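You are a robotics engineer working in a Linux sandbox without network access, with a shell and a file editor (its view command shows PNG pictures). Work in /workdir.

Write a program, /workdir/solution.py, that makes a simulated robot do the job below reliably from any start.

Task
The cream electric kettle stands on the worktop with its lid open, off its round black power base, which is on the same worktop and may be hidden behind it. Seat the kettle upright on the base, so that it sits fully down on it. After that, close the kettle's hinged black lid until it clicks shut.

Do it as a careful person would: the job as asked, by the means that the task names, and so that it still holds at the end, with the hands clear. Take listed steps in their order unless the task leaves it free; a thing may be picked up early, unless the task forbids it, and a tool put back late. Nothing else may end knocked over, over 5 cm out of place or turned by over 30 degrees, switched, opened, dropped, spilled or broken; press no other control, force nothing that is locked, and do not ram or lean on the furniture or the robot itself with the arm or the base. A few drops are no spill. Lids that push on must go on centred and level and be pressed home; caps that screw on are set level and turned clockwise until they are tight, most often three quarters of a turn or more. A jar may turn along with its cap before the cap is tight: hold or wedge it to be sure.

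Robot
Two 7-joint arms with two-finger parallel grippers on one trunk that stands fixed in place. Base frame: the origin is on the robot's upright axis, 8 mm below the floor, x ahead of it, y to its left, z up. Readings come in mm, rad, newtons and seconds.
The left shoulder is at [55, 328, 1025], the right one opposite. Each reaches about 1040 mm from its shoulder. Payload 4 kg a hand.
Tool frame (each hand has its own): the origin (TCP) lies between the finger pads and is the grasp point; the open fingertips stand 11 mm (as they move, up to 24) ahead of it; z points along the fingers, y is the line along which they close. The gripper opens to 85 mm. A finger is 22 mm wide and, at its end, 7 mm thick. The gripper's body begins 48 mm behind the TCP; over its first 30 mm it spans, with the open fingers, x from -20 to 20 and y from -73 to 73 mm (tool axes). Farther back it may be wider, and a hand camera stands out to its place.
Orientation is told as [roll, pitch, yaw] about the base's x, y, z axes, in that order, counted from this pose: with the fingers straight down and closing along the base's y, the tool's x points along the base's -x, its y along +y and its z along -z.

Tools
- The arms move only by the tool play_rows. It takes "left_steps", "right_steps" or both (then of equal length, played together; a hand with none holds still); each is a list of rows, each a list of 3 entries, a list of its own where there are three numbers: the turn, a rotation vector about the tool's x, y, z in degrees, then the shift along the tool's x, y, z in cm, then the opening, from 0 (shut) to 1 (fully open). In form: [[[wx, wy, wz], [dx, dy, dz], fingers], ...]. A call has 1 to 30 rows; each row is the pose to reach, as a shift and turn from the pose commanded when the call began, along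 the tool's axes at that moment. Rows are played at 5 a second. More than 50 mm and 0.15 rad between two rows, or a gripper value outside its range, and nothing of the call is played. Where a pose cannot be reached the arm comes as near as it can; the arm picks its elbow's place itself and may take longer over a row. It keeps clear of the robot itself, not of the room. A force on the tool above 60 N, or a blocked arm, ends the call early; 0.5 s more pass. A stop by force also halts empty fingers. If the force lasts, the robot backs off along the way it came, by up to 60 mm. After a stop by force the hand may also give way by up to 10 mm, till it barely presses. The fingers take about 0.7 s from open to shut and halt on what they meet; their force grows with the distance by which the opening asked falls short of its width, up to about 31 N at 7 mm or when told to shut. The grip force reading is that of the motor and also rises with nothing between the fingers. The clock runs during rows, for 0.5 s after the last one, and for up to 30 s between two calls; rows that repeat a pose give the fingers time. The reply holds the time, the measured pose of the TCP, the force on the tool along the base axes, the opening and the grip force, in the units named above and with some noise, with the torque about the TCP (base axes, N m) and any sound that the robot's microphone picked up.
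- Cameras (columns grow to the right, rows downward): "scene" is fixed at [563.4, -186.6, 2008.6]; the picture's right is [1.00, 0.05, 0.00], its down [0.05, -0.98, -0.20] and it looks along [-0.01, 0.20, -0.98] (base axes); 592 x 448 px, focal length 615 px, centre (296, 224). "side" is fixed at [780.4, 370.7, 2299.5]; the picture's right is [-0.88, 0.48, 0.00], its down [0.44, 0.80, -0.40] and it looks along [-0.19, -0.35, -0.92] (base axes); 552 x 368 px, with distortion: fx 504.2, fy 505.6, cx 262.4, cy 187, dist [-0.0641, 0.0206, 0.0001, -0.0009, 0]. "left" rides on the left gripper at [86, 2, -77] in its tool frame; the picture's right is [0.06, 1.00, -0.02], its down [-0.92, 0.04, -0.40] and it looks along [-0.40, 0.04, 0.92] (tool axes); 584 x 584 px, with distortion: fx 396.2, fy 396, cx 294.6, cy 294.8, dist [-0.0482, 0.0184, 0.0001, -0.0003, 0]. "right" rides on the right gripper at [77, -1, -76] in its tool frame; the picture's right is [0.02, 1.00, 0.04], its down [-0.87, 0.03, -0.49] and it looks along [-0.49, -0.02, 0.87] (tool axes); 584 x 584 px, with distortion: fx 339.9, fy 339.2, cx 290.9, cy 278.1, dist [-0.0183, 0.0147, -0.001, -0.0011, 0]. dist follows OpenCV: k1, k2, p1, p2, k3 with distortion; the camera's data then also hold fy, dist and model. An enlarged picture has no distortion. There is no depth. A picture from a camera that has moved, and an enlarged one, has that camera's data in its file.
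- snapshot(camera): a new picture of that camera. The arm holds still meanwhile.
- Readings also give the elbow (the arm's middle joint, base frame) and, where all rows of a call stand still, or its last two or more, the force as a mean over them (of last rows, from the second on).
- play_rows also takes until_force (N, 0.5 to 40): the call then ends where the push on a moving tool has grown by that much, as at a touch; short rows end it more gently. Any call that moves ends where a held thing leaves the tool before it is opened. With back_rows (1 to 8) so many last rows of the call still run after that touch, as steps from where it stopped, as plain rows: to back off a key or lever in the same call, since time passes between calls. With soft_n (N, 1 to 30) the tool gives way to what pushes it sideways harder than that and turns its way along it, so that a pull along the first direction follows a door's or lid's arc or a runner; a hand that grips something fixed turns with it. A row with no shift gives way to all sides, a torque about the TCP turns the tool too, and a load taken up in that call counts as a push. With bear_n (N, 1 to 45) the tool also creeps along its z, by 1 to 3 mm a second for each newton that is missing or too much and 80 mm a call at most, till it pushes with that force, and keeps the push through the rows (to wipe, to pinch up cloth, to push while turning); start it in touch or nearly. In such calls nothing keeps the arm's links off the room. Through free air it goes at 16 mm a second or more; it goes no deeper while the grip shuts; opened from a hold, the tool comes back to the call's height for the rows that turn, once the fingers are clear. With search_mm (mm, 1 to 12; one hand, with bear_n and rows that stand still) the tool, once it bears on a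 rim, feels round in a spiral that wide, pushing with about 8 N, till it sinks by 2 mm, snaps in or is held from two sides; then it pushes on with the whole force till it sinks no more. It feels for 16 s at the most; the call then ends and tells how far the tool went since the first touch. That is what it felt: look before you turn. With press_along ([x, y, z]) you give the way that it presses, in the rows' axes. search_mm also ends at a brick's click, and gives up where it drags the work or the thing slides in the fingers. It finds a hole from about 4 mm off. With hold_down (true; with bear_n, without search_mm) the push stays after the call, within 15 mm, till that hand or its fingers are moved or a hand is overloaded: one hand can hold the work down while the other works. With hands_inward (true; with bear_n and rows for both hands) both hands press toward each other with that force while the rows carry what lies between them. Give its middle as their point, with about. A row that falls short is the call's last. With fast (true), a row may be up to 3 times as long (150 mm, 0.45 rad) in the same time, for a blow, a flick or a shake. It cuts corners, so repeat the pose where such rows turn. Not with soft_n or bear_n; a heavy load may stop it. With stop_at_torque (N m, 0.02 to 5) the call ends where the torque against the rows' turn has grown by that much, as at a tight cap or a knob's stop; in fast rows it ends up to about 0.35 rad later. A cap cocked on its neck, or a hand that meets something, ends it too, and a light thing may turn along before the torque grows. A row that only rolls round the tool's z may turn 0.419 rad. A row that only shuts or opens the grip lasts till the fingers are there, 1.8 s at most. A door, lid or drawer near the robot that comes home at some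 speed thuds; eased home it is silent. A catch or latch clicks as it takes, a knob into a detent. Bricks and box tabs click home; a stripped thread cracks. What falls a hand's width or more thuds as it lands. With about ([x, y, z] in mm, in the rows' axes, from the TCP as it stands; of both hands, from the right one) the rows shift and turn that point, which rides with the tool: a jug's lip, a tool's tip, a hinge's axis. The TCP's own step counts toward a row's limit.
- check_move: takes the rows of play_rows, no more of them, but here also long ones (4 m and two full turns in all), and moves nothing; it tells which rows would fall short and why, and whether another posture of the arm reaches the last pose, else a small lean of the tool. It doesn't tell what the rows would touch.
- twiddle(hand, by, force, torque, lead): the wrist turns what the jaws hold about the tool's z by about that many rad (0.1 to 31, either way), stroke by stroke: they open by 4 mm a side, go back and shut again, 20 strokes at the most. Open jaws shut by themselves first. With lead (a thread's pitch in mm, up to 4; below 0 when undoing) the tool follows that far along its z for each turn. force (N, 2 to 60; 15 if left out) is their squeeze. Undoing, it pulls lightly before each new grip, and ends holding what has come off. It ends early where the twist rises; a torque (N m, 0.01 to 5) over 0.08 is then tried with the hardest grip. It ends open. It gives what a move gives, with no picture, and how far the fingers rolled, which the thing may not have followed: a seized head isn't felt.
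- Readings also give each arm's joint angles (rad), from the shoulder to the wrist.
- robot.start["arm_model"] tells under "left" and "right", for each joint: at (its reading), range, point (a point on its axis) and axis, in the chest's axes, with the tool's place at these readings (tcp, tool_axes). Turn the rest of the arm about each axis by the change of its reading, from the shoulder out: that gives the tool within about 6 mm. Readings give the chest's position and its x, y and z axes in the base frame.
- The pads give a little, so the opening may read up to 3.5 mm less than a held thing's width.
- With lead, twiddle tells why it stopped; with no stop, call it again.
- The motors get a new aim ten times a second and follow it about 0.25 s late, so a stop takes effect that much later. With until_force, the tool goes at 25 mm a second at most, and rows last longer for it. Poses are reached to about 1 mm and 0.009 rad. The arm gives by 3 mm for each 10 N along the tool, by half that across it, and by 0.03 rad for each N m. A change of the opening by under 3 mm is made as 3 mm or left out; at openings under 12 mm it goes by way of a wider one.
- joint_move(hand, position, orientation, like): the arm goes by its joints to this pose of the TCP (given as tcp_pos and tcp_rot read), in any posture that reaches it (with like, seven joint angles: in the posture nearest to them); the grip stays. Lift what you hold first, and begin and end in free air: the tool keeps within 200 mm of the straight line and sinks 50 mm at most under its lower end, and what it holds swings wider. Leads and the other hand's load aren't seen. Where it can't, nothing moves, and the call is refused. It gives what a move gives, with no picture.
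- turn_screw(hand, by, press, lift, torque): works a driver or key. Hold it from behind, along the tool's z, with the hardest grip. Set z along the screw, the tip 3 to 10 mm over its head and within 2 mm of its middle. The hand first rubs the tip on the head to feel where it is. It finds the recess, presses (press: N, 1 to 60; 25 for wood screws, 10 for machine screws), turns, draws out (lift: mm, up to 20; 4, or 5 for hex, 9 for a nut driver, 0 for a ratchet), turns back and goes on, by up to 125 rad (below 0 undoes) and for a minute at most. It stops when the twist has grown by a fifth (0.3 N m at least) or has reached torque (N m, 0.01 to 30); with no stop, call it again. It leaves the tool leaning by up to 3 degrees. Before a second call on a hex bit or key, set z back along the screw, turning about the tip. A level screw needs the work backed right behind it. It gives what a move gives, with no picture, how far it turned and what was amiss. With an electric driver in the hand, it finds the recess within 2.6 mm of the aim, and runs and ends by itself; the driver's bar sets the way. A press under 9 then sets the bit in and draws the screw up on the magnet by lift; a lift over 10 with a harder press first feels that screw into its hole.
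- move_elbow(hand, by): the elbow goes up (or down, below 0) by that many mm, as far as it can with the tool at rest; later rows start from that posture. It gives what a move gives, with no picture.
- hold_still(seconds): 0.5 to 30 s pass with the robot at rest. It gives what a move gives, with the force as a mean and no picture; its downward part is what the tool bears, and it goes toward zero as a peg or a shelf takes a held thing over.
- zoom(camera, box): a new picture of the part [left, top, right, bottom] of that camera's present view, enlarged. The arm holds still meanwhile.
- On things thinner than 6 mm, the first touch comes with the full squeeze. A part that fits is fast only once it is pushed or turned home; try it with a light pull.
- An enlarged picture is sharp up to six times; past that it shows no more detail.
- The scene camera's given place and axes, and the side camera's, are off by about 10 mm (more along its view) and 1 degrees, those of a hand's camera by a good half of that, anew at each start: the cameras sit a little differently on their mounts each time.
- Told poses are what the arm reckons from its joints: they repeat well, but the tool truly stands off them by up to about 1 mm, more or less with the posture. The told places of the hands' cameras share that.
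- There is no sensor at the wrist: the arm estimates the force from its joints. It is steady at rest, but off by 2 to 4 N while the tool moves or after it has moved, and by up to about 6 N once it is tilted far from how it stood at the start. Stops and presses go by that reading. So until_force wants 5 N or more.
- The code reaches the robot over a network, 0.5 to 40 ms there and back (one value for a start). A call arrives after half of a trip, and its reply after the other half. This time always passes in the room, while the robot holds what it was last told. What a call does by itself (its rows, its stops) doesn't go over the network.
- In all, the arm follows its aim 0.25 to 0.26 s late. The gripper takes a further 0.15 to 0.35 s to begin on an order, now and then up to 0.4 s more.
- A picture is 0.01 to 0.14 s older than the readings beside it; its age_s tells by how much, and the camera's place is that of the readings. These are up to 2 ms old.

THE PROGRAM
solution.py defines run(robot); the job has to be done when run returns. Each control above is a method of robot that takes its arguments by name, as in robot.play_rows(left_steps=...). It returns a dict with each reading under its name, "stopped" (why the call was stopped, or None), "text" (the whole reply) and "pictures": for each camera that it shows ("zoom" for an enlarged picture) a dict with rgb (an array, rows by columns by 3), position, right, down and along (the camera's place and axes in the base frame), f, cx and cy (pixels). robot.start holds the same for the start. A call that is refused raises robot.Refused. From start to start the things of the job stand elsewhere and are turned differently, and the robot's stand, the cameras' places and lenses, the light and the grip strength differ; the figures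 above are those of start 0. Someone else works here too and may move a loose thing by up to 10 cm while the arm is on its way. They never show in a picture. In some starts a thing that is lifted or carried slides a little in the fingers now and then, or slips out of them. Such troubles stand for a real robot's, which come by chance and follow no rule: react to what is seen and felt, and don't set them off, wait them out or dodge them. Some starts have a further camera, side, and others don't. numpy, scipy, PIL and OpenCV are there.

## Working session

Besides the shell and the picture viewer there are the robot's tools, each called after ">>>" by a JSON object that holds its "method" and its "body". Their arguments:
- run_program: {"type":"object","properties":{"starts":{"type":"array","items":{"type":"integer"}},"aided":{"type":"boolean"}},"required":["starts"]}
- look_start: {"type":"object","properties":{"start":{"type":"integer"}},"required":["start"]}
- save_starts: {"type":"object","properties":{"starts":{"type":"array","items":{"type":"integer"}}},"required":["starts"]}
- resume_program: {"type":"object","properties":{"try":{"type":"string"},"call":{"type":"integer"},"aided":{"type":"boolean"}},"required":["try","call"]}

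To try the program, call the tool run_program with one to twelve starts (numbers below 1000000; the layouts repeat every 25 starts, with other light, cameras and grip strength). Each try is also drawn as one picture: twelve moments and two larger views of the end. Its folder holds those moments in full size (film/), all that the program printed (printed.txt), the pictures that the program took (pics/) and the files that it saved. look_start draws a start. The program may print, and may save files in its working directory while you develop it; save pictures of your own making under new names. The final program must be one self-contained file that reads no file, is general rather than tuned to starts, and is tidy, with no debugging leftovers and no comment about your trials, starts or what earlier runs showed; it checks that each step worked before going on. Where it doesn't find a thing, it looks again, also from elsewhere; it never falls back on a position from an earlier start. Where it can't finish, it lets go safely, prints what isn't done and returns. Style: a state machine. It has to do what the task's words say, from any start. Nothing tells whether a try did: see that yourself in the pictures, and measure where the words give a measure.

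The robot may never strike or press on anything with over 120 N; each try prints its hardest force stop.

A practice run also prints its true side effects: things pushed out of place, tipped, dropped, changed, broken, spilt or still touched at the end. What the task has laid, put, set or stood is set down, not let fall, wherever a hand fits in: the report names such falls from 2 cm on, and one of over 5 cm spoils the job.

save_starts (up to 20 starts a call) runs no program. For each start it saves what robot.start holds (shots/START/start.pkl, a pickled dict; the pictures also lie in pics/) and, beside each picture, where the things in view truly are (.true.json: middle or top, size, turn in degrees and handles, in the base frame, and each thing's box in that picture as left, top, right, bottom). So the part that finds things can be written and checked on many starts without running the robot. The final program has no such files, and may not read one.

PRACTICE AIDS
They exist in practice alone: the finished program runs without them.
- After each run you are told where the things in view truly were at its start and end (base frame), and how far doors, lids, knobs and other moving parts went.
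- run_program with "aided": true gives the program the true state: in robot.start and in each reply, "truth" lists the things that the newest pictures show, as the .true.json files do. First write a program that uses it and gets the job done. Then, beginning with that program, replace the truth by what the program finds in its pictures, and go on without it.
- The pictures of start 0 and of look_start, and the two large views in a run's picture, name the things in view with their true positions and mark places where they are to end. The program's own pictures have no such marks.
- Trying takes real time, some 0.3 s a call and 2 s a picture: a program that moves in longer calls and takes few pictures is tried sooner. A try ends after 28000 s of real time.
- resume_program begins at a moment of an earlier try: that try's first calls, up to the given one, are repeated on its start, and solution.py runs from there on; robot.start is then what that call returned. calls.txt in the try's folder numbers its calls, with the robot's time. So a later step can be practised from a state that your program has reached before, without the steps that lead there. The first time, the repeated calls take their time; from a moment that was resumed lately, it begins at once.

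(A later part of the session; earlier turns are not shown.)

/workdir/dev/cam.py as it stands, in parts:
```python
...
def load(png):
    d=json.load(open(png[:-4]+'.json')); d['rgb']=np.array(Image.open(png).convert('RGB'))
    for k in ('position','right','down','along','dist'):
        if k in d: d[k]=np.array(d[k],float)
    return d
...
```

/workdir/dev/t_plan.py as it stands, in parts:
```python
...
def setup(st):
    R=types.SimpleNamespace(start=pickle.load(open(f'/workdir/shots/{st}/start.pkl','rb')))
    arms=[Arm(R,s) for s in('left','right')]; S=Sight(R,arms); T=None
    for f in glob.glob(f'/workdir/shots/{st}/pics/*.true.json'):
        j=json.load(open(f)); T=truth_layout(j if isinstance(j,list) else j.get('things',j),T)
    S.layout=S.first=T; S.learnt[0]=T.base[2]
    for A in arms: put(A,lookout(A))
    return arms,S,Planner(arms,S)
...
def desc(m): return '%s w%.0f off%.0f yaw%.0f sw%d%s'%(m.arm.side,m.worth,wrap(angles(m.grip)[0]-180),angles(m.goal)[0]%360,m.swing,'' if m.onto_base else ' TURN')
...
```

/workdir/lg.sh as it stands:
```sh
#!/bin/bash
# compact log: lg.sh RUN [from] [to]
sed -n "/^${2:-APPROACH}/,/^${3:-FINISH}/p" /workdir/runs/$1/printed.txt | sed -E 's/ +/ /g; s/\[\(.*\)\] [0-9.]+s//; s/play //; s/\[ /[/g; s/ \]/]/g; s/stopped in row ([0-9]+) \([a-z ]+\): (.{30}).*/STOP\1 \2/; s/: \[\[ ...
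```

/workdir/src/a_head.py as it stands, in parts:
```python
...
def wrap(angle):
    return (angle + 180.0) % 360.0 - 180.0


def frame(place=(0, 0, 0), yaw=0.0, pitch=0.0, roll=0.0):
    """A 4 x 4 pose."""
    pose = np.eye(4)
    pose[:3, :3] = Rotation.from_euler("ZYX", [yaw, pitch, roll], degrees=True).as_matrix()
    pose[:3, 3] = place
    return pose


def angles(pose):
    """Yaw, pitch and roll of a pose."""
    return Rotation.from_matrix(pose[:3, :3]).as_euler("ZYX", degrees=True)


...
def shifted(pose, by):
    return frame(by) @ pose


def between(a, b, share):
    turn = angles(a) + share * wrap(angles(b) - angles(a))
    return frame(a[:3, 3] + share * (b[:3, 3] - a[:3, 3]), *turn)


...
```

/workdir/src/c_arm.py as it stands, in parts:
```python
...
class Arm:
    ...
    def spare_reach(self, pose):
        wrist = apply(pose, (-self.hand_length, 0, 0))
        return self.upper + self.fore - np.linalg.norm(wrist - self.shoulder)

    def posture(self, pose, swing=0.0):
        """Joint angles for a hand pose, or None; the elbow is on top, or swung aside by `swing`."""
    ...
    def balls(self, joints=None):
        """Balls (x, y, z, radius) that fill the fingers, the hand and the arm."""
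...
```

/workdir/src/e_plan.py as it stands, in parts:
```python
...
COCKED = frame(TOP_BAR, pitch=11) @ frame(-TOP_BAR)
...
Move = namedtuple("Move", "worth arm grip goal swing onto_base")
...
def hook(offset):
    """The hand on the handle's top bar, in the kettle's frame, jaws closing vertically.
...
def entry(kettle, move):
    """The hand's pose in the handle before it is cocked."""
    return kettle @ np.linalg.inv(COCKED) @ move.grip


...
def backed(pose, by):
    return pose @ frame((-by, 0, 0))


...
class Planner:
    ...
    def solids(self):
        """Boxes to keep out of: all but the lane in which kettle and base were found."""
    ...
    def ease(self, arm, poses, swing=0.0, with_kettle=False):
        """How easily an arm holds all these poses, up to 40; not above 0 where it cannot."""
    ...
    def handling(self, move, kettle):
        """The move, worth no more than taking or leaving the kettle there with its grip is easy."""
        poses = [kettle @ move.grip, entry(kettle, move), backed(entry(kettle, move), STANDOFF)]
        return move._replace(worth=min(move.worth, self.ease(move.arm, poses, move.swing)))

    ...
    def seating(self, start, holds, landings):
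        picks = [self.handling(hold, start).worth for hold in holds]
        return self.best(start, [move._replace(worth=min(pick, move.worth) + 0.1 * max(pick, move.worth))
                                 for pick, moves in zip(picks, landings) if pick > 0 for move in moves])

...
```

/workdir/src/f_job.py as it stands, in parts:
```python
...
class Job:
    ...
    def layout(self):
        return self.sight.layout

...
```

```bash
cd /workdir && W=190 ./lg.sh 011_start6 APPROACH RELEASE
```

```text
APPROACH
 PLAN 32.6 left offset -94 from [620.4 63.1 911.] -155 to [868. 56.7 927.2] -147 swing 0 0.8s
 left 100.4 [400.2, 210.5, 1259.7] F [-0.3, 0.0, -1.4] w 50.5 0.1 [0.2 -0.6 0. 2.1 2.8 -0.6 2.3] 
 look 3 True x1  ERR base [-1.3 0.7 -1.4] ket [-1.5 0.6 -1.] yaw 0.2 lean 0.0/0 lid 81.7/82.0
 look 4 True x1  ERR base [-1.3 0.7 -1.3] ket [-1.4 0.6 -0.9] yaw 0.1 lean 0.0/0 lid 81.7/82.0
 look 5 True x1  ERR base [-1.3 0.7 -1.2] ket [-1.2 0.7 -0.8] yaw 0.1 lean 0.0/0 lid 81.7/82.0
 look 6 True x1  ERR base [-1.2 0.7 0.3] ket [-1.1 0.6 -0.7] yaw 0.1 lean 0.0/0 lid 81.7/82.0
 look 7 True x1  ERR base [-1.1 0.7 0.3] ket [-0.9 0.7 -0.7] yaw 0.1 lean 0.0/0 lid 81.7/82.0
GRASP
 left 154.1 [523.1, 72.1, 1090.9] F [-1.4, 0.1, -0.5] w 50.5 0.1 [-0.2 0.6 -0.1 2.2 1.3 -1.4 1.2] 
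 look 8 True x1  ERR base [-1.1 0.8 0.3] ket [-1. 0.7 -0.7] yaw 0.1 lean 0.0/0 lid 81.8/82.0
 left 157.2 [539.3, 29.9, 1090.8] F [-1.3, 0.8, -0.4] w 50.5 0.0 [-0.1 0.6 -0.1 2.1 1.2 -1.3 1.2] 
 look 9 True x1  ERR base [-1.1 0.8 0.4] ket [-1. 0.7 -0.6] yaw 0.1 lean 0.0/0 lid 81.8/82.0
 left 159.1 [539.0, 30.2, 1090.7] F [-1.6, 0.8, -0.4] w 39.3 0.1 [-0.1 0.6 -0.1 2.1 1.2 -1.3 1.2] 
 left 160.8 [538.4, 30.0, 1091.1] F [-1.3, -0.2, -0.3] w 39.3 0.0 [-0.1 0.6 -0.1 2.1 1.2 -1.3 1.4] 
 left 162.3 [538.7, 30.9, 1091.0] F [-2.0, -0.5, 0.1] w 28.7 22.2 [-0.1 0.6 -0.1 2.1 1.2 -1.3 1.3] 
 left 164.4 [539.1, 30.8, 1127.1] F [-1.5, 1.2, -9.7] w 32.0 21.8 [-0.1 0.5 -0.1 2.1 1.3 -1.3 1.2] 
 look 10 True x1  ERR base [-1.1 0.8 0.4] ket [-17. -8.3 -5.] yaw -0.2 lean 10.4/10 lid 81.5/81.6
 left 167.0 [509.0, 14.1, 1127.3] F [-1.9, 0.0, -11.1] w 29.0 21.9 [-0. 0.4 -0.1 2.2 1.2 -1.3 1.4] 
 look 11 True x1  ERR base [-1.1 0.7 0.3] ket [-7.2 -1.6 -3.6] yaw 0.2 lean 3.8/4 lid 2.9/2.8
 left 169.0 [498.1, 11.5, 1126.1] F [-0.8, 0.5, -9.4] w 29.0 22.0 [-0. 0.4 -0.1 2.2 1.2 -1.3 1.6] 
 look 12 True x1  ERR base [-1. 0.8 0.3] ket [-1.2 0.6 -0.6] yaw -0.1 lean 0.1/0 lid 2.4/2.8
 left 172.2 [592.2, 10.3, 1125.0] F [-1.9, -0.1, -9.8] w 29.0 22.1 [0. 0.5 -0.1 2. 1.2 -1.2 1.4] 
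 look 13 True x1  ERR base [-0.9 0.8 0.3] ket [-1. -1.1 0.4] yaw -0.5 lean 0.3/0 lid 2.8/2.8
 left 176.2 [687.5, 8.1, 1125.3] F [-1.0, -1.2, -10.0] w 29.0 22.1 [0. 0.7 -0.1 1.7 1.2 -1.1 1.3] 
 look 14 True x1  ERR base [-0.8 0.8 0.2] ket [-1. 0.1 -0.3] yaw 0.1 lean 0.2/0 lid 2.7/2.8
 left 180.2 [782.1, 8.3, 1125.5] F [-1.3, -1.1, -10.0] w 29.0 21.9 [0.1 0.8 -0.1 1.4 1.2 -1. 1.1] 
 look 15 True x1  ERR base [-1.3 0.8 0.2] ket [-1.6 0.7 -0.3] yaw -0.2 lean 0.3/0 lid 2.7/2.8
LOWER
 left 183.2 [781.4, 7.6, 1103.9] F [-1.2, -0.2, -8.1] w 29.0 22.4 [0.1 0.8 -0.1 1.4 1.2 -1. 1.2] 
 look 16 True x1  ERR base [-1.3 0.9 0.2] ket [-1.7 -0.1 -0.6] yaw -0.1 lean 0.1/0 lid 2.9/2.8
RELEASE
```

```bash
cd /workdir && for s in 0 1 3 5; do echo == $s; W=150 ./lg.sh 011_start$s APPROACH TIP_LID | grep -E 'PLAN|look|Setback|GRASP|LOWER|RELEASE| w [23][0-9]' | sed -E 's/ERR base .* yaw [-0-9.]+//; s/ \[[^]]*\] *$//' | tr '\n' ';' | sed 's/True x1 *//g; s/;PLAN/\nPLAN/g' | cut -c1-2600; echo; done
```

```text
== 0
 PLAN 33.8 left offset -70 from [624.2 -25.9 917.9] 153 to [840.3 -25.1 934.1] 177 swing 0 0.7s; look 3 lean 0.0/0 lid 81.7/82.0; look 4 lean 0.0/0 lid 81.7/82.0; look 5 True x2   lean 0.0/0 lid 82.1/81.8; PLAN 40.5 left offset -70 from [631. -120.2 917.9] 152 to [840.3 -25.3 934.1] 177 swing 0 0.7s; look 6 lean 0.0/0 lid 82.0/81.8; look 7 lean 0.0/0 lid 81.9/81.8;GRASP; look 8 lean 0.0/0 lid 81.9/81.8; look 9 lean 0.0/0 lid 82.0/81.8; left 168.9 [554.2, -74.2, 1097.6] F [0.8, -0.9, -1.8] w 39.2 0.1; left 170.6 [554.8, -74.8, 1097.3] F [0.5, -2.5, -2.1] w 39.2 0.1; left 172.1 [554.6, -74.7, 1097.2] F [0.3, -1.9, -1.5] w 29.6 30.6; left 174.2 [554.7, -74.0, 1133.6] F [-0.3, -1.3, -11.6] w 29.6 30.8; look 10 lean 1.2/1 lid 81.9/81.8; left 178.4 [652.3, -45.2, 1135.6] F [0.1, -1.5, -10.0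] w 29.6 31.1; look 11 lean 0.5/1 lid 81.9/81.8; left 181.8 [752.6, -16.4, 1133.6] F [0.5, -1.1, -10.3] w 29.2 30.7; look 12 lean 0.4/0 lid 81.9/81.8;LOWER; left 184.3 [751.3, -15.7, 1113.4] F [0.4, -1.3, -8.0] w 29.2 31.0; look 13 lean 0.1/0 lid 81.9/81.8;RELEASE; left 187.2 [751.4, -15.7, 1112.0] F [0.8, -0.6, -1.5] w 38.9 0.0; left 188.7 [750.7, -15.7, 1113.9] F [-0.6, -2.5, -1.4] w 38.9 0.0; look 14 lean 0.0/0 lid 81.9/81.8;

== 1
 PLAN 24.8 left offset 94 from [543.8 -96.5 917.3] -11 to [828. -154.9 933.5] 105 swing 60 0.9s; look 3 lean 0.0/0 lid 81.6/82.0; look 4 lean 0.0/0 lid 81.6/82.0;GRASP; look 5 lean 0.0/0 lid 81.6/82.0; look 6 lean 0.0/0 lid 81.6/82.0; left 146.5 [631.4, -107.5, 1097.3] F [-1.5, 0.7, -2.3] w 39.1 0.0; left 148.2 [631.5, -107.6, 1097.0] F [-0.3, -1.0, -0.7] w 39.1 0.0; left 149.9 [631.7, -107.6, 1096.9] F [0.1, -1.2, -1.3] w 29.3 29.8; left 152.1 [631.8, -107.8, 1133.7] F [0.1, 0.7, -9.4] w 30.0 29.6; look 7 lean 3.8/4 lid 81.2/81.7; left 153.9 [643.3, -110.6, 1132.7] F [-2.0, 0.3, -8.6] w 30.0 29.4; look 8 lean 0.2/0 lid 80.5/81.8; left 159.1 [710.1, -33.9, 1134.0] F [0.5, 0.7, -9.4] w 29.5 30.3; look 9 lean 0.7/1 lid 81.8/81.8; left 163.5 [723.0, -19.2, 1133.4] F [0.9, 0.7, -7.9] w 29.3 29.8; look 10 lean 1.1/1 lid 82.4/81.8; left 170.9 [800.3, -67.0, 1133.0] F [0.1, 1.6, -8.5] w 28.1 29.8; look 11 lean 0.7/1 lid 82.0/81.8;LOWER; left 173.5 [799.3, -63.1, 1111.8] F [0.2, 0.8, -4.0] w 28.1 30.0; look 12 lean 0.2/0 lid 81.9/81.8;RELEASE; left 177.0 [799.2, -63.0, 1110.7] F [1.5, 0.0, 1.2] w 39.6 0.0; left 178.9 [800.4, -70.9, 1113.6] F [1.7, 1.4, 1.2] w 39.6 0.1; look 13 lean 0.1/0 lid 81.6/81.8;

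== 3
 PLAN 15.6 left offset 105 from [639.9 -63.7 899.3] -5 to [640. -64.3 899.3] 75 swing 0 1.1s; look 3 lean 0.0/0 lid 81.9/82.0; look 4 lean 0.0/0 lid 81.8/81.8; PLAN 17.3 left offset 94 from [596.5 -34.6 899.4] -5 to [640. -64.3 899.4] 75 swing 0 1.1s; look 5 lean 0.0/0 lid 81.7/81.8; look 6 lean 0.0/0 lid 81.6/81.8;GRASP; look 7 lean 0.0/0 lid 81.6/81.8; look 8 lean 0.0/0 lid 81.8/81.8; left 153.6 [684.8, -35.9, 1078.7] F [-1.9, -1.3, 2.5] w 39.1 0.0; left 155.3 [684.7, -35.9, 1078.9] F [-2.6, -1.3, 1.4] w 39.1 0.0; left 157.0 [684.9, -35.7, 1079.5] F [-1.3, -1.1, 2.8] w 29.3 27.6; left 159.1 [684.2, -36.9, 1094.3] F [-2.8, -0.6, -6.5] w 29.3 28.3; look 9 lean 0.4/1 lid 82.2/81.8; left 162.5 [686.8, 6.1, 1093.4] F [-2.2, 2.1, -7.1] w 28.9 27.6; look 10 lean 1.2/1 lid 81.9/81.8; left 166.0 [656.8, 22.0, 1094.6] F [-2.6, 2.2, -6.8] w 28.9 27.7; look 11 lean 0.5/0 lid 82.3/81.8;LOWER; left 168.3 [659.2, 22.6, 1079.6] F [-0.6, 2.8, -3.4] w 28.9 28.0; look 12 lean 0.2/0 lid 82.4/81.8;RELEASE; left 171.0 [659.3, 22.7, 1079.6] F [-1.0, 2.7, 1.9] w 39.1 0.0; left 172.5 [658.2, 21.3, 1079.2] F [-1.6, 2.8, 2.6] w 39.1 0.0; look 13 lean 0.2/0 lid 82.2/81.9; PLAN 28.9 right offset 70 from [641.9 -64.9 899.4] 76 to [978.1 -108.3 915.8] 123 swing -60 0.9s; look 14 lean 0.2/0 lid 82.3/81.9; look 15 lean 0.2/0 lid 82.4/81.9; look 16 lean 0.3/0 lid 82.5/81.9;GRASP; look 17 lean 0.3/0 lid 82.6/81.9; look 18 lean 0.3/0 lid 82.6/81.9; right 229.2 [659.5, 22.1, 1078.8] F [0.2, -0.3, -3.1] w 39.1 0.1; right 230.9 [659.6, 22.2, 1078.7] F [2.9, 0.4, -2.0] w 39.1 0.0; right 232.4 [659.6, 22.4, 1078.4] F [2.1, -0.7, -2.7] w 29.6 27.7; right 234.7 [659.7, 21.9, 1114.9] F [1.1, -0.8, -15.0] w 29.6 27.8; look 19 lean 1.0/1 lid 82.3/81.9; right 237.6 [718.3, 1.8, 1115.0] F [-0.2, 0.4, -11.0] w 29.6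 27.6; look 20 lean 0.3/0 lid 82.5/81.8; right 241.3 [776.3, -24.6, 1115.8] F [1.0, 2.3, -12.8] w 29.3 27.5; look 21 lean 0.5/1 lid 82.2/81.8; right 244.3 [838.9, -57.1, 1113.5] F [-0.3, 2.2, -11.1] w 29.3 27.5; look 22 lean 0.5/1 lid 82.3/81.8; right 255.5 [925.8, -36.5, 1114.9] F [1.4, 0.8, -12.7] w 29.3 27.9; look 23 lean 0.5/1 lid 82.9/81.8;LOWER; right 258.0 [925.4, -35.7, 1094.4] F [2.1, 0.2, -9.9] w 28.9 28.0; look 24 lean 0.2/0 lid 82.8/81.8;RELEASE; right 260.9 [925.7, -35.9, 1093.8] F [1.7, 0.3, -2.0] w 39.5 0.0; right 262.5 [925.5, -35.3, 1094.9] F [1.7, 0.4, -3.3] w 39.5 0.0; look 25 lean 0.2/0 lid 82.7/81.8;

== 5
 PLAN 28.9 right offset 94 from [634.2 9. 905.3] 152 to [870.1 13.8 921.5] 114 swing -30 0.9s; look 3 lean 0.0/0 lid 82.0/82.0; look 4 lean 0.0/0 lid 82.0/82.0; look 5 lean 0.0/0 lid 82.0/82.0; look 6 lean 0.0/0 lid 82.0/82.0;GRASP; look 7 lean 0.0/0 lid 82.0/82.0; look 8 lean 0.0/0 lid 81.9/82.0; right 163.3 [554.2, 45.9, 1085.0] F [0.1, -0.3, 0.4] w 39.1 0.0; right 165.1 [553.8, 46.2, 1084.6] F [-2.3, 1.7, 0.3] w 39.1 0.2; right 166.8 [553.9, 45.8, 1084.5] F [-3.3, 2.8, 0.1] w 29.3 40.7; right 168.8 [554.3, 47.1, 1121.7] F [-1.0, 1.5, -10.5] w 28.5 41.3; look 9 lean 2.6/3 lid 81.7/81.9; right 172.4 [650.6, 52.1, 1121.2] F [-3.1, 2.8, -9.2] w 28.1 41.2; look 10 lean 1.3/1 lid 81.4/81.9; right 174.9 [744.8, 57.5, 1121.5] F [-2.5, 2.0, -9.3] w 27.7 40.4; look 11 lean 0.6/1 lid 82.0/81.9; right 182.5 [828.9, 90.4, 1122.7] F [-1.3, 3.8, -10.8] w 27.7 40.9; look 12 lean 0.5/1 lid 82.3/81.9; right 184.0 [828.0, 92.8, 1121.8] F [-0.1, 0.8, -10.3] w 27.7 40.6; look 13 lean 0.0/0 lid 82.2/81.9;LOWER; right 187.3 [828.4, 91.9, 1100.9] F [-1.8, 2.1, -6.1] w 27.7 40.9; look 14 lean 0.0/0 lid 82.2/81.9;RELEASE; right 189.8 [828.4, 92.0, 1100.9] F [-1.2, 2.2, -0.1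] w 38.8 0.1; right 191.1 [828.8, 91.9, 1101.3] F [1.0, 3.7, -0.9] w 38.8 0.0; look 15 lean 0.1/0 lid 82.2/81.9;
```

```bash
cd /workdir && cat dev/t_plan.py dev/sub.py; cat dev/off.py; python3 - <<'E'
import pickle
s=pickle.load(open('shots/0/start.pkl','rb')); print(s['arm_model']['left']['range'])
E
```

```text
exec(open('/workdir/dev/off.py').read())
exec(compile(open('/workdir/src/e_plan.py').read(),'e_plan','exec'))
def setup(st):
    R=types.SimpleNamespace(start=pickle.load(open(f'/workdir/shots/{st}/start.pkl','rb')))
    arms=[Arm(R,s) for s in('left','right')]; S=Sight(R,arms); T=None
    for f in glob.glob(f'/workdir/shots/{st}/pics/*.true.json'):
        j=json.load(open(f)); T=truth_layout(j if isinstance(j,list) else j.get('things',j),T)
    S.layout=S.first=T; S.learnt[0]=T.base[2]
    for A in arms: put(A,lookout(A))
    return arms,S,Planner(arms,S)
def put(A,pose,swing=0,w=None):
    A.reply=dict(A.reply); A.aim=pose; A.reply[A.side+'_joint angles']=A.posture(pose,swing)
    if w is not None: A.reply[A.side+'_grip_width']=w
def desc(m): return '%s w%.0f off%.0f yaw%.0f sw%d%s'%(m.arm.side,m.worth,wrap(angles(m.grip)[0]-180),angles(m.goal)[0]%360,m.swing,'' if m.onto_base else ' TURN')
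def simulate(arms,S,P):
    out=[]
    def go(A,goal,w):
        for B in arms:
            if B is not A and steps(B.aim,lookout(B),3,2)>1: P.route(B,lookout(B)); put(B,lookout(B))
        A.reply[A.side+'_grip_width']=w; out.append('(%d hops)'%len(P.route(A,goal))); put(A,goal)
    try:
        for i in range(3):
            m=P.next_move(); out.append(desc(m)); go(m.arm,backed(entry(S.layout.kettle,m),STANDOFF),50)
            S.layout=S.layout._replace(kettle=m.goal); put(m.arm,backed(entry(m.goal,m),STANDOFF),0)
            if m.onto_base: break
        else: raise Setback('loop')
        k=S.layout.kettle
        A,(a,b)=P.stroke([[k @ frame((x, 0, 245), 180 + o, p) @ frame((-15, 0, 0)) for x in (135, 25)] for o in range(-90, 91, 15) for p in (10, 25)])
        out.append('tip %s %.0f/%.0f'%(A.side,wrap(angles(a)[0]-angles(k)[0]-180),angles(a)[1])); go(A,a,0); put(A,shifted(between(a,b,.8),35*UP)); S.layout=S.layout._replace(lid=3.)
        kn=apply(frames(S.layout)[LID],(KNOB_MIDDLE,0,29))
        A,(a,b)=P.stroke([[frame(kn+h*UP,y,p)@frame((-8,0,11)) for h in(35,-7)] for y in range(-90,46,15) for p in (5,15,25)])
        out.append('press %s %.0f/%.0f'%(A.side,*angles(a)[:2])); go(A,a,0); go(A,lookout(A),0)
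    except Setback as e: out.append('FAIL '+str(e))
    return ' '.join(out)
if __name__=='__main__':
  for st in map(int,sys.argv[1:]):
    arms,S,P=setup(st); t=time.time()
    for n in (1,2,3,0,1,2):
        for A in arms: P.route(A,lookout(A,n)); put(A,lookout(A,n))
    print(st,simulate(arms,S,P),'%.0fs'%(time.time()-t),flush=True)
def sub(path,pairs):
    s=open(path).read()
    for a,b in pairs:
        if isinstance(a,tuple): i=s.index(a[0]); j=s.index(a[1],i) if a[1] else len(s); s=s[:i]+b+s[j:]
        else:
            assert s.count(a)==1,(a,s.count(a)); s=s.replace(a,b)
    open(path,'w').write(s)
import pickle,types,json,glob,time,sys,warnings
for n in ('a_head','b_shape','c_arm','d_sight'): exec(compile(open('/workdir/src/%s.py'%n).read(),'/workdir/src/%s.py'%n,'exec'))
np.set_printoptions(precision=1,suppress=True,linewidth=200)
def truth_layout(tr,old=None):
    base,ket,lid=old if old else (None,None,None)
    for x in tr:
        if x['name']=='kettle':
            a=np.radians(x['yaw']); ket=frame(np.array([x['centre'][0],x['centre'][1],x['foot_top_z'][0]])-31.5*np.array([np.cos(a),np.sin(a),0]),x['yaw'])
        if x['name']=='kettle lid': lid=x['now']
        if x['name']=='kettle base' and 'top' in x: base=np.array(x['top'])-16.6*UP
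    return Layout(base,ket,lid)
def draw(S,last=None,out='/workdir/pics/m.png',s=1.5,cols=2):
    views,matches,layout=last or S.last; ims=[]; C=S.shapes.placed(layout)
    for v,(line,edge,found) in zip(views,matches):
        im=cv2.cvtColor(np.uint8(np.clip(v.light*220,0,255)),cv2.COLOR_GRAY2BGR); im=cv2.resize(im,None,fx=s,fy=s,interpolation=cv2.INTER_CUBIC)
        m=cv2.resize(v.clear,im.shape[1::-1],interpolation=0)==0; im[m,0]=np.minimum(im[m,0].astype(int)+50,255)
        at,far=v.project(spots(line,C)); miss=np.abs(np.sum((at-edge)*line.normal,1)*far/v.focal)
        for p,f,e,d in zip(at,found,miss,line.dark):
            c=((0,255,0) if d else (255,255,0)) if f and e<1.5 else ((0,0,255) if d else (255,0,255))
            cv2.circle(im,tuple(int(x) for x in np.rint((p+.5)*s-.5)),1,c,-1)
        ims.append(im)
    w=max(i.shape[1] for i in ims);h=max(i.shape[0] for i in ims); cols=min(cols,len(ims))
    W=np.zeros((h*((len(ims)+cols-1)//cols),w*cols,3),'uint8')
    for i,m in enumerate(ims): W[h*(i//cols):h*(i//cols)+m.shape[0],w*(i%cols):w*(i%cols)+m.shape[1]]=m
    cv2.imwrite(out,W)
def errs(L,T):
    return 'base %s ket %s yaw %.1f lean %.1f lid %.1f'%(L.base-T.base,L.kettle[:3,3]-T.kettle[:3,3],wrap(angles(L.kettle)[0]-angles(T.kettle)[0]),lean(L.kettle),L.lid-T.lid)
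def open_run(run):
    R=types.SimpleNamespace(start=pickle.load(open(f'/workdir/runs/{run}/start.pkl','rb')))
    return Sight(R,[Arm(R,s) for s in('left','right')]),sorted(glob.glob(f'/workdir/runs/{run}/look*.pkl'))
def mkviews(S,d,k=0,skip=()):
    r=d['rec'][k]
    return [View(c,p,S.error(S.learnt,c),d['balls'],r['middle']) for c,p,_ in r['shots'] if c not in skip]
[[-3.05433, 3.05433], [-2.19911, 2.19911], [-3.05433, 3.05433], [0.03491, 2.53073], [-3.05433, 3.05433], [-2.04204, 2.04204], [-3.05433, 3.05433]]
```

```bash
cd /workdir && ls runs/011_start9/film | head -30; python3 -c "
from PIL import Image
im=Image.open('runs/011_start9/film.png'); print(im.size); im.thumbnail((1300,1300)); im.save('pics/m.png')"
```

```text
00_0s.png
01_7s.png
02_22s.png
03_29s.png
04_45s.png
05_53s.png
06_76s.png
07_83s.png
08_120s.png
09_140s.png
10_159s.png
11_162s.png
(1280, 1000)
```

View /workdir/pics/m.png

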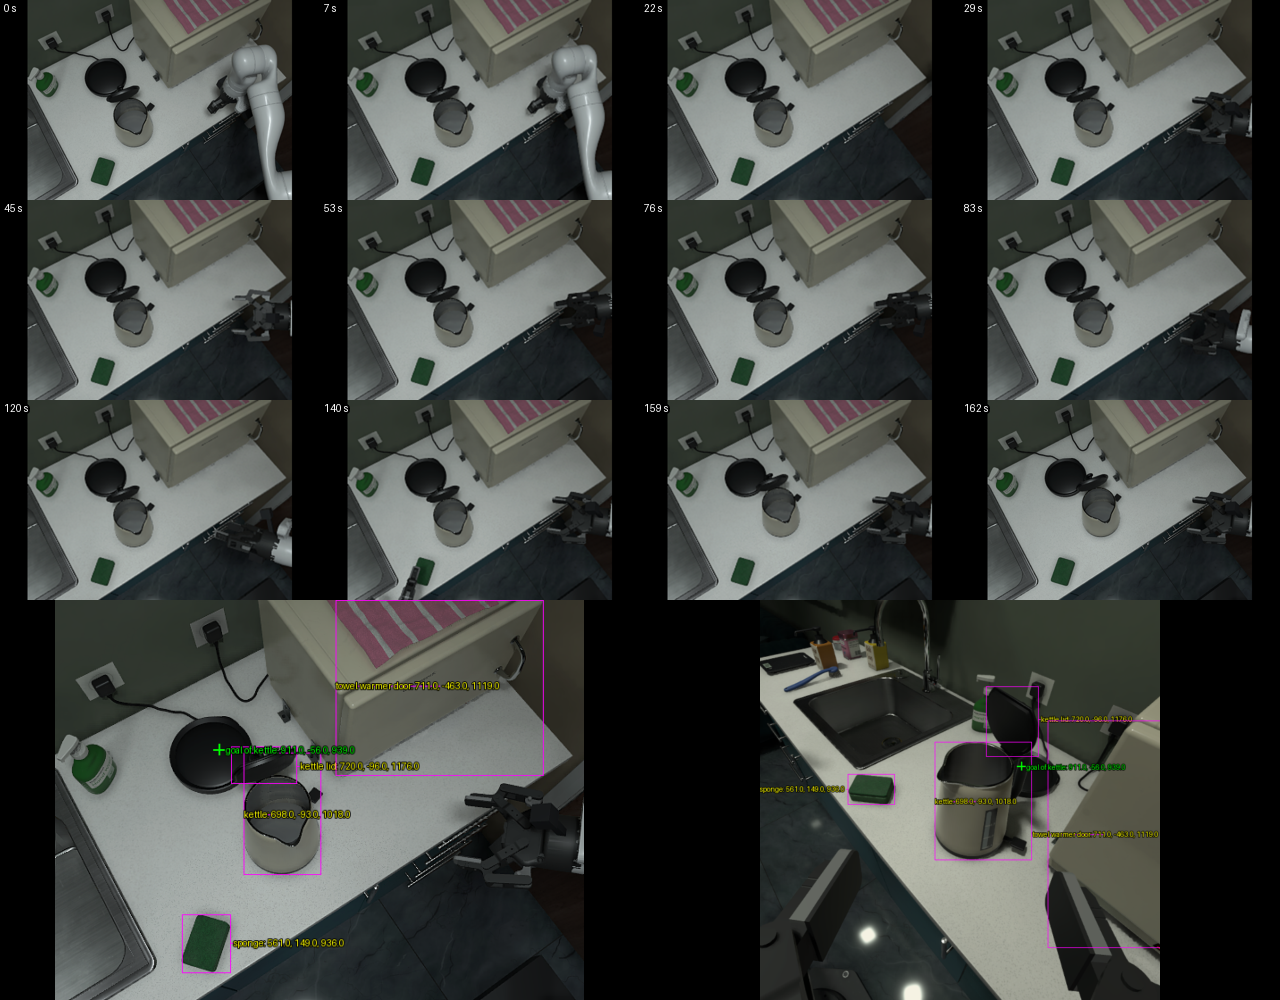

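```bash
cd /workdir && export OMP_NUM_THREADS=1 && cat > dev/t_lay.py <<'E'
__name__='x'
exec(open('/workdir/dev/t_plan.py').read())
for st in range(14):
    arms,S,P=setup(st); T=S.layout; o={}
    for f in glob.glob(f'/workdir/shots/{st}/pics/*.true.json'):
        j=json.load(open(f)); j=j if isinstance(j,list) else j.get('things',j)
        for x in j: o[x['name']]=x
    g=lambda n:(np.array(o[n].get('centre',o[n].get('top')))).astype(int) if n in o else None
    print(st,'ket',T.kettle[:3,3].astype(int),int(angles(T.kettle)[0]),'base',T.base[:2].astype(int),'door',g('towel warmer door'),'sponge',g('sponge'),[ (n,g(n)) for n in o if 'soap' in n])
E
python3 dev/t_lay.py
```

```text
0 ket [625 -25 918] 153 base [841 -25] door [ 657 -429 1117] sponge [597 221 934] []
1 ket [543 -96 918] -9 base [ 828 -154] door [ 610 -541 1117] sponge [577 108 934] []
2 ket [617   0 914] 9 base [943  23] door [ 704 -411 1113] sponge [517 217 930] []
3 ket [640 -63 900] -5 base [ 978 -108] door [ 658 -477 1099] sponge [622 172 917] []
4 ket [611   9 903] -164 base [846 -22] door [ 680 -434 1102] sponge [541 171 919] []
5 ket [633   9 906] 152 base [870  13] door [ 696 -395 1105] sponge [564 234 922] []
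6 ket [621  62 912] -154 base [869  56] door [ 729 -365 1111] sponge [605 230 928] []
7 ket [675 -58 918] 175 base [865 -79] door [ 670 -477 1117] sponge [576 145 935] []
8 ket [609 -22 907] 166 base [850 -46] door [ 649 -442 1106] sponge [599 182 923] []
9 ket [646 -41 920] -9 base [911 -56] door [ 711 -463 1119] sponge [561 149 936] []
10 ket [649  -4 906] 176 base [871 -14] door [ 694 -421 1105] sponge [645 214 922] []
11 ket [601  18 913] -150 base [853 -27] door [ 669 -431 1112] sponge [566 188 929] []
12 ket [655  48 903] 165 base [914  51] door [ 702 -372 1102] sponge [548 289 919] []
13 ket [619  83 919] 1 base [891  67] door [ 694 -361 1118] sponge [523 265 936] []
```

```bash
cd /workdir && export OMP_NUM_THREADS=1 && cat > dev/t_why.py <<'E'
__name__='x'
exec(open('/workdir/dev/t_plan.py').read())
def why(P,A,pose):
    q=A.posture(pose)
    if q is None: return 'reach %.0f none'%A.spare_reach(pose)
    b=A.balls(q); g=[np.linalg.norm(b[:,:3]-np.clip(b[:,:3],lo,hi),axis=1)-b[:,3] for lo,hi in P.solids()]
    return 'reach %.0f q6 %.2f gaps %s'%(A.spare_reach(pose),q[5],[(int(x.min()),int(x.argmin())) for x in g])
arms,S,P=setup(9); S.layout=S.layout._replace(kettle=shifted(S.layout.kettle,(20,-46,0)))
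A=arms[0]
for w in (85,50):
  A.reply['left_grip_width']=w
  for off in (70,82,94,105,116):
    m=Move(40,A,COCKED@hook(off),None,0,False); k=S.layout.kettle
    print(w,off,why(P,A,entry(k,m)),'|',why(P,A,backed(entry(k,m),100)))
E
python3 dev/t_why.py; python3 - <<'E'
import json,glob
for f in sorted(glob.glob('/workdir/shots/9/pics/*.true.json'))[:1]: print(open(f).read()[:1500])
E
```

```text
85 70 reach -128 none | reach -166 none
85 82 reach -64 none | reach -85 none
85 94 reach -0 none | reach -1 none
85 105 reach 56 q6 -1.32 gaps [(60, 3), (104, 4), (63, 15), (148, 17)] | reach 75 q6 -1.46 gaps [(60, 3), (203, 4), (36, 17), (156, 17)]
85 116 reach 108 q6 -1.15 gaps [(60, 3), (103, 4), (86, 17), (164, 17)] | reach 148 q6 -1.30 gaps [(60, 3), (199, 4), (72, 17), (192, 17)]
50 70 reach -128 none | reach -166 none
50 82 reach -64 none | reach -85 none
50 94 reach -0 none | reach -1 none
50 105 reach 56 q6 -1.32 gaps [(69, 3), (104, 4), (63, 15), (148, 17)] | reach 75 q6 -1.46 gaps [(69, 3), (203, 4), (36, 17), (156, 17)]
50 116 reach 108 q6 -1.15 gaps [(69, 3), (103, 4), (86, 17), (164, 17)] | reach 148 q6 -1.30 gaps [(69, 3), (199, 4), (72, 17), (192, 17)]
{"time_s": 0.0, "things": [{"name": "kettle", "centre": [678.0, -47.0, 1018.0], "size": [219.0, 156.0, 196.0], "yaw": -10.0, "tilt": 0, "foot_top_z": [920.0, 1116.0], "handles": [[771.0, -62.0, 1033.0]], "box": [-4, 524, 16, 590]}, {"name": "kettle base", "top": [911.0, -56.0, 936.0], "size": [20.0, 20.0], "yaw": -79.0}, {"name": "kettle lid", "centre": [700.0, -50.0, 1176.0], "handles": [[721.0, -54.0, 1196.0]], "moves": "turns", "axis": [0.17, 0.99, 0.0], "pivot": [708.0, -52.0, 1119.0], "now": 82.0, "shut_open": [0.0, 82.0]}, {"name": "towel warmer door", "centre": [711.0, -463.0, 1119.0], "handles": [[656.0,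 -637.0, 1120.0]], "moves": "turns", "axis": [0.0, 0.0, -1.0], "pivot": [697.0, -254.0, 1090.0], "now": 0.0, "shut_open": [0.0, 110.0]}, {"name": "kettle switch", "centre": [686.0, -146.0, 942.0], "handles": [[688.0, -151.0, 946.0]], "moves": "turns", "axis": [0.94, 0.35, 0.0], "pivot": [673.0, -109.0, 942.0], "now": 0.0, "shut_open": [0.0, 14.0]}, {"name": "sponge", "centre": [561.0, 149.0, 936.0], "corners": [[553.0, 202.0, 923.0], [509.0, 163.0, 937.0], [568.0, 96.0, 949.0], [613.0, 135.0, 923.0]], "top_z": 952.0, "box": [21, 424, 155, 539]}, {"name": "towel warmer switch", "centre": [711.0, -612.0, 954.0], "handles": [[709.0, -607.0, 954.0]], "moves": "turns", "axis": [0.0, 0.0, -1.0], "pivot": [712.0, -612.0, 954.0], "now": -7.0, "shut_open": [-7.0, 7.0]}, {"name": "dish cloth", "centre": [867.0, -464.0, 1261.0], "corners": [[997.0, -335.0, 1263.0], [734.0, -327.0
```

```bash
cd /workdir && export OMP_NUM_THREADS=1 && cat >> dev/t_why.py <<'E'
print()
holds = [Move(40 - 0.5 * abs(abs(offset) - 76), arm, COCKED @ hook(offset), None, 0, False) for arm in arms for offset in (70, -70, 82, -82, 94, -94, 105, -105)]
landings=[P.landings(h) for h in holds]
for h,l in zip(holds,landings): print(h.arm.side,int(wrap(angles(h.grip)[0]-180)),[(int(angles(m.goal)[0]%360),m.swing,int(m.worth)) for m in l if m.worth>8][:12])
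pick=P.handling(holds[6],k); print(pick.worth)
for yaw in range(45,226,15):
    t=frame(S.first.kettle[:3,3],yaw); a=P.seating(t,holds,landings); h=P.handling(pick,t)._replace(goal=t)
    print(yaw,'%.0f'%h.worth,[int(P.ease(A,[between(k,t,s)@h.grip])) for s in np.linspace(0,1,7)],why(P,A,backed(entry(t,h),100)),a and desc(a))
E
python3 dev/t_why.py | tail -n +11
```

```text
left 70 [(105, 30, 23), (105, 45, 28), (114, 30, 26), (114, 45, 29), (123, 30, 16), (123, 45, 29), (132, 45, 10), (132, 60, 21)]
left -70 [(186, -30, 9), (186, -45, 25), (186, -60, 31), (195, -30, 22), (195, -45, 32), (204, -30, 22), (204, 45, 10), (204, -45, 31), (213, -30, 12), (213, 45, 23), (213, -45, 27), (213, 60, 29)]
left 82 [(105, 30, 12), (105, 45, 28), (105, 60, 18), (114, 45, 18), (114, 60, 27)]
left -82 [(195, -60, 16), (204, -30, 8), (204, -45, 23), (204, -60, 30), (213, -30, 10), (213, -45, 25), (213, -60, 19), (222, -45, 16), (222, 60, 18), (222, -60, 24), (230, 45, 12), (230, 60, 24)]
left 93 [(105, 60, 10)]
left -93 [(213, -60, 13), (222, -45, 9), (222, -60, 11), (230, -60, 11)]
left 104 []
left -104 []
right 70 [(105, -45, 24), (105, -60, 25), (114, -30, 30), (123, 0, 10), (123, 30, 14), (123, -30, 31), (132, 0, 23), (132, 30, 31), (141, 0, 11)]
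right -70 [(213, -30, 14), (213, -45, 29), (213, -60, 29), (222, -30, 32), (230, 0, 21), (230, 30, 9), (230, -30, 31)]
right 82 [(105, -30, 23), (105, -45, 28), (114, 30, 9), (114, -30, 30), (123, 0, 14), (123, 30, 31), (123, -30, 31)]
right -82 [(222, -45, 11), (222, -60, 21), (230, -30, 31), (230, -45, 30), (240, 0, 10), (240, -30, 31)]
right 93 [(105, -30, 23), (105, 45, 11), (105, -45, 24), (114, 30, 22), (114, -30, 25), (114, 45, 11)]
right -93 [(240, -30, 14), (240, -45, 24), (240, -60, 23)]
right 104 [(105, 30, 10), (105, -30, 12), (105, -45, 19), (105, -60, 18)]
right -104 []
0.0
45 0 [0, 24, 40, 40, 40, 40, 40] reach 422 q6 -1.23 gaps [(69, 3), (283, 0), (248, 0), (367, 4)] left w34 off70 yaw123 sw45
60 0 [0, 34, 40, 40, 40, 40, 40] reach 434 q6 -1.27 gaps [(69, 3), (274, 0), (277, 0), (396, 4)] left w34 off70 yaw123 sw45
75 0 [0, 40, 40, 40, 40, 40, 40] reach 387 q6 -1.33 gaps [(69, 3), (239, 14), (304, 0), (421, 4)] right w35 off82 yaw123 sw30
90 0 [0, 40, 40, 40, 40, 40, 40] reach 302 q6 -1.46 gaps [(69, 3), (198, 14), (328, 0), (441, 0)] right w35 off70 yaw132 sw30
105 0 [0, 40, 40, 40, 40, 40, 40] reach 202 q6 -1.66 gaps [(69, 3), (154, 14), (348, 0), (455, 0)] right w35 off70 yaw132 sw30
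120 0 [0, 40, 40, 40, 40, 40, 40] reach 98 q6 -1.91 gaps [(69, 3), (106, 14), (363, 0), (462, 0)] right w35 off70 yaw132 sw30
135 0 [0, 40, 40, 40, 40, 40, 0] reach -2 none left w34 off70 yaw123 sw45
150 0 [0, 40, 40, 40, 40, 28, 0] reach -94 none right w29 off94 yaw114 sw-30
165 0 [0, 40, 40, 40, 40, 0, 0] reach -175 none left w36 off-70 yaw195 sw-45
180 0 [0, 0, 0, 0, 0, 0, 0] reach -243 none left w36 off-70 yaw195 sw-45
195 0 [0, 0, 0, 0, 0, 0, 0] reach -296 none left w36 off-70 yaw195 sw-45
210 0 [0, 0, 0, 0, 0, 0, 0] reach -333 none left w34 off-82 yaw204 sw-60
225 0 [0, 0, 0, 0, 0, 0, 0] reach -354 none left w36 off-70 yaw195 sw-45
```

```bash
cd /workdir && export OMP_NUM_THREADS=1 && cat > dev/t_why2.py <<'E'
__name__='x'
exec(open('/workdir/dev/t_plan.py').read())
np.set_printoptions(precision=2)
arms,S,P=setup(9); S.layout=S.layout._replace(kettle=shifted(S.layout.kettle,(20,-46,0)))
A=arms[0]; A.range=A.range*1.2
for off in (94,105,116):
    m=Move(40,A,COCKED@hook(off),None,0,False); k=S.layout.kettle
    for sw in (0,-20,20): print(off,sw,A.posture(entry(k,m),sw),A.posture(k@m.grip,sw))
E
python3 dev/t_why2.py; grep -A8 GRASP runs/011_start3/printed.txt | head -12 | cut -c1-150
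```

```text
94 0 None None
94 -20 None None
94 20 None None
105 0 [ 0.18  1.14  0.    0.75  1.49 -1.32 -2.81] [ 0.18  1.13  0.    0.73  1.54 -1.31 -3.04]
105 -20 [ 0.06  1.17 -0.38  0.74  1.81 -1.18 -2.82] [ 0.07  1.16 -0.38  0.72  1.87 -1.17 -3.06]
105 20 [ 0.3   1.15  0.38  0.76  1.18 -1.46 -2.84] [ 0.29  1.14  0.38  0.74  1.23 -1.45 -3.07]
116 0 [ 0.21  1.    0.    1.08  1.32 -1.15 -2.58] [ 0.21  0.97  0.    1.05  1.43 -1.1  -2.85]
116 -20 [ 0.04  1.04 -0.41  1.07  1.59 -0.95 -2.55] [ 0.04  1.01 -0.41  1.04  1.72 -0.9  -2.85]
116 20 [ 0.39  1.02  0.41  1.09  1.06 -1.34 -2.66] [ 0.39  0.99  0.41  1.06  1.16 -1.29 -2.91]
GRASP
    play left 148.4 [684.9, 8.5, 1079.2] F [-3.1, -1.0, 3.1] w 50.4 0.0 [ 0.   1.  -0.   1.1  1.6 -1.6 -2.6]    
  look 7 True x1 [(346, 409), (485, 633), (131, 183)] 0.7s ERR base [ 0.4 -0.8 -0.5] ket [ 0.  -1.2 -0.5] yaw 0.4 lean 0.0/0 lid 81.6/81.8
    play left 151.5 [684.8, -36.2, 1078.9] F [-2.9, 0.0, 2.8] w 50.4 0.1 [ 0.1  1.  -0.   1.1  1.6 -1.5 -2.6]    
  look 8 True x1 [(348, 409), (374, 509), (87, 108)] 0.6s ERR base [ 0.4 -0.7 -0.5] ket [-0.  -1.2 -0.5] yaw 0.4 lean 0.0/0 lid 81.8/81.8
    play left 153.6 [684.8, -35.9, 1078.7] F [-1.9, -1.3, 2.5] w 39.1 0.0 [ 0.1  1.  -0.   1.1  1.6 -1.5 -2.6]    
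    play left 155.3 [684.7, -35.9, 1078.9] F [-2.6, -1.3, 1.4] w 39.1 0.0 [ 0.1  1.  -0.   1.1  1.6 -1.5 -2.8]    
    play left 157.0 [684.9, -35.7, 1079.5] F [-1.3, -1.1, 2.8] w 29.3 27.6 [ 0.1  1.  -0.   1.1  1.6 -1.5 -2.8]    
CARRY
--
GRASP
    play right 224.0 [622.4, 46.8, 1079.4] F [-1.1, 0.7, -1.2] w 50.0 0.0 [ 1.1  1.   0.   1.1 -1.6 -1.6  2.6]    
```

```bash
cd /workdir && export OMP_NUM_THREADS=1 && cat > dev/t_mc0.py <<'E'
__name__='x'
exec(open('/workdir/dev/t_plan.py').read())
arms,S,P=setup(9); A=arms[0]; A.range=A.range.copy(); A.range[6]=(-4,4)
rng=np.random.default_rng(0)
def hk(off,x,c,p=0):
    bar=np.array([x,0,179.5]); return frame(bar,pitch=c)@frame((0,0,0),180+off,p,-90)@frame((-5,0,0))
opts={'105c':(105,91.5,11),'105c16':(105,91.5,20),'112c':(112,102,11),'112c20':(112,102,20),'105u':(105,91.5,0),'112u':(112,102,0),'112u up':(112,102,0,-10),'112u dn':(112,102,0,10),'112a':(112,102,-8)}
for moved in (0,1):
    res={k:0 for k in opts}; res['r105']=res['r112']=0; N=300
    for i in range(N):
        p=np.array([rng.uniform(540,680),rng.uniform(-100,90),910.]); yaw=rng.uniform(-12,12)+rng.uniform(-8,8)
        if moved: a=rng.uniform(0,6.28); p[:2]+=rng.uniform(40,100)*np.array([np.cos(a),np.sin(a)])
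        k=frame(p,yaw)
        for n,o in opts.items():
            pose=k@hk(*o); q=A.posture(pose) if A.spare_reach(pose)>6 else None
            res[n]+= q is not None and -2.95<q[6]<0
            if n in('105u','112u'): res['r'+n[:3]]+= q is not None
    print({k:round(v/N,2) for k,v in res.items()})
E
python3 dev/t_mc0.py
```

```text
{'105c': np.float64(0.96), '105c16': np.float64(0.7), '112c': np.float64(0.99), '112c20': np.float64(0.81), '105u': np.float64(0.99), '112u': np.float64(1.0), '112u up': np.float64(1.0), '112u dn': np.float64(0.99), '112a': np.float64(1.0), 'r105': 1.0, 'r112': 1.0}
{'105c': np.float64(0.89), '105c16': np.float64(0.68), '112c': np.float64(0.94), '112c20': np.float64(0.77), '105u': np.float64(0.97), '112u': np.float64(0.99), '112u up': np.float64(1.0), '112u dn': np.float64(0.96), '112a': np.float64(1.0), 'r105': 0.99, 'r112': 1.0}
```

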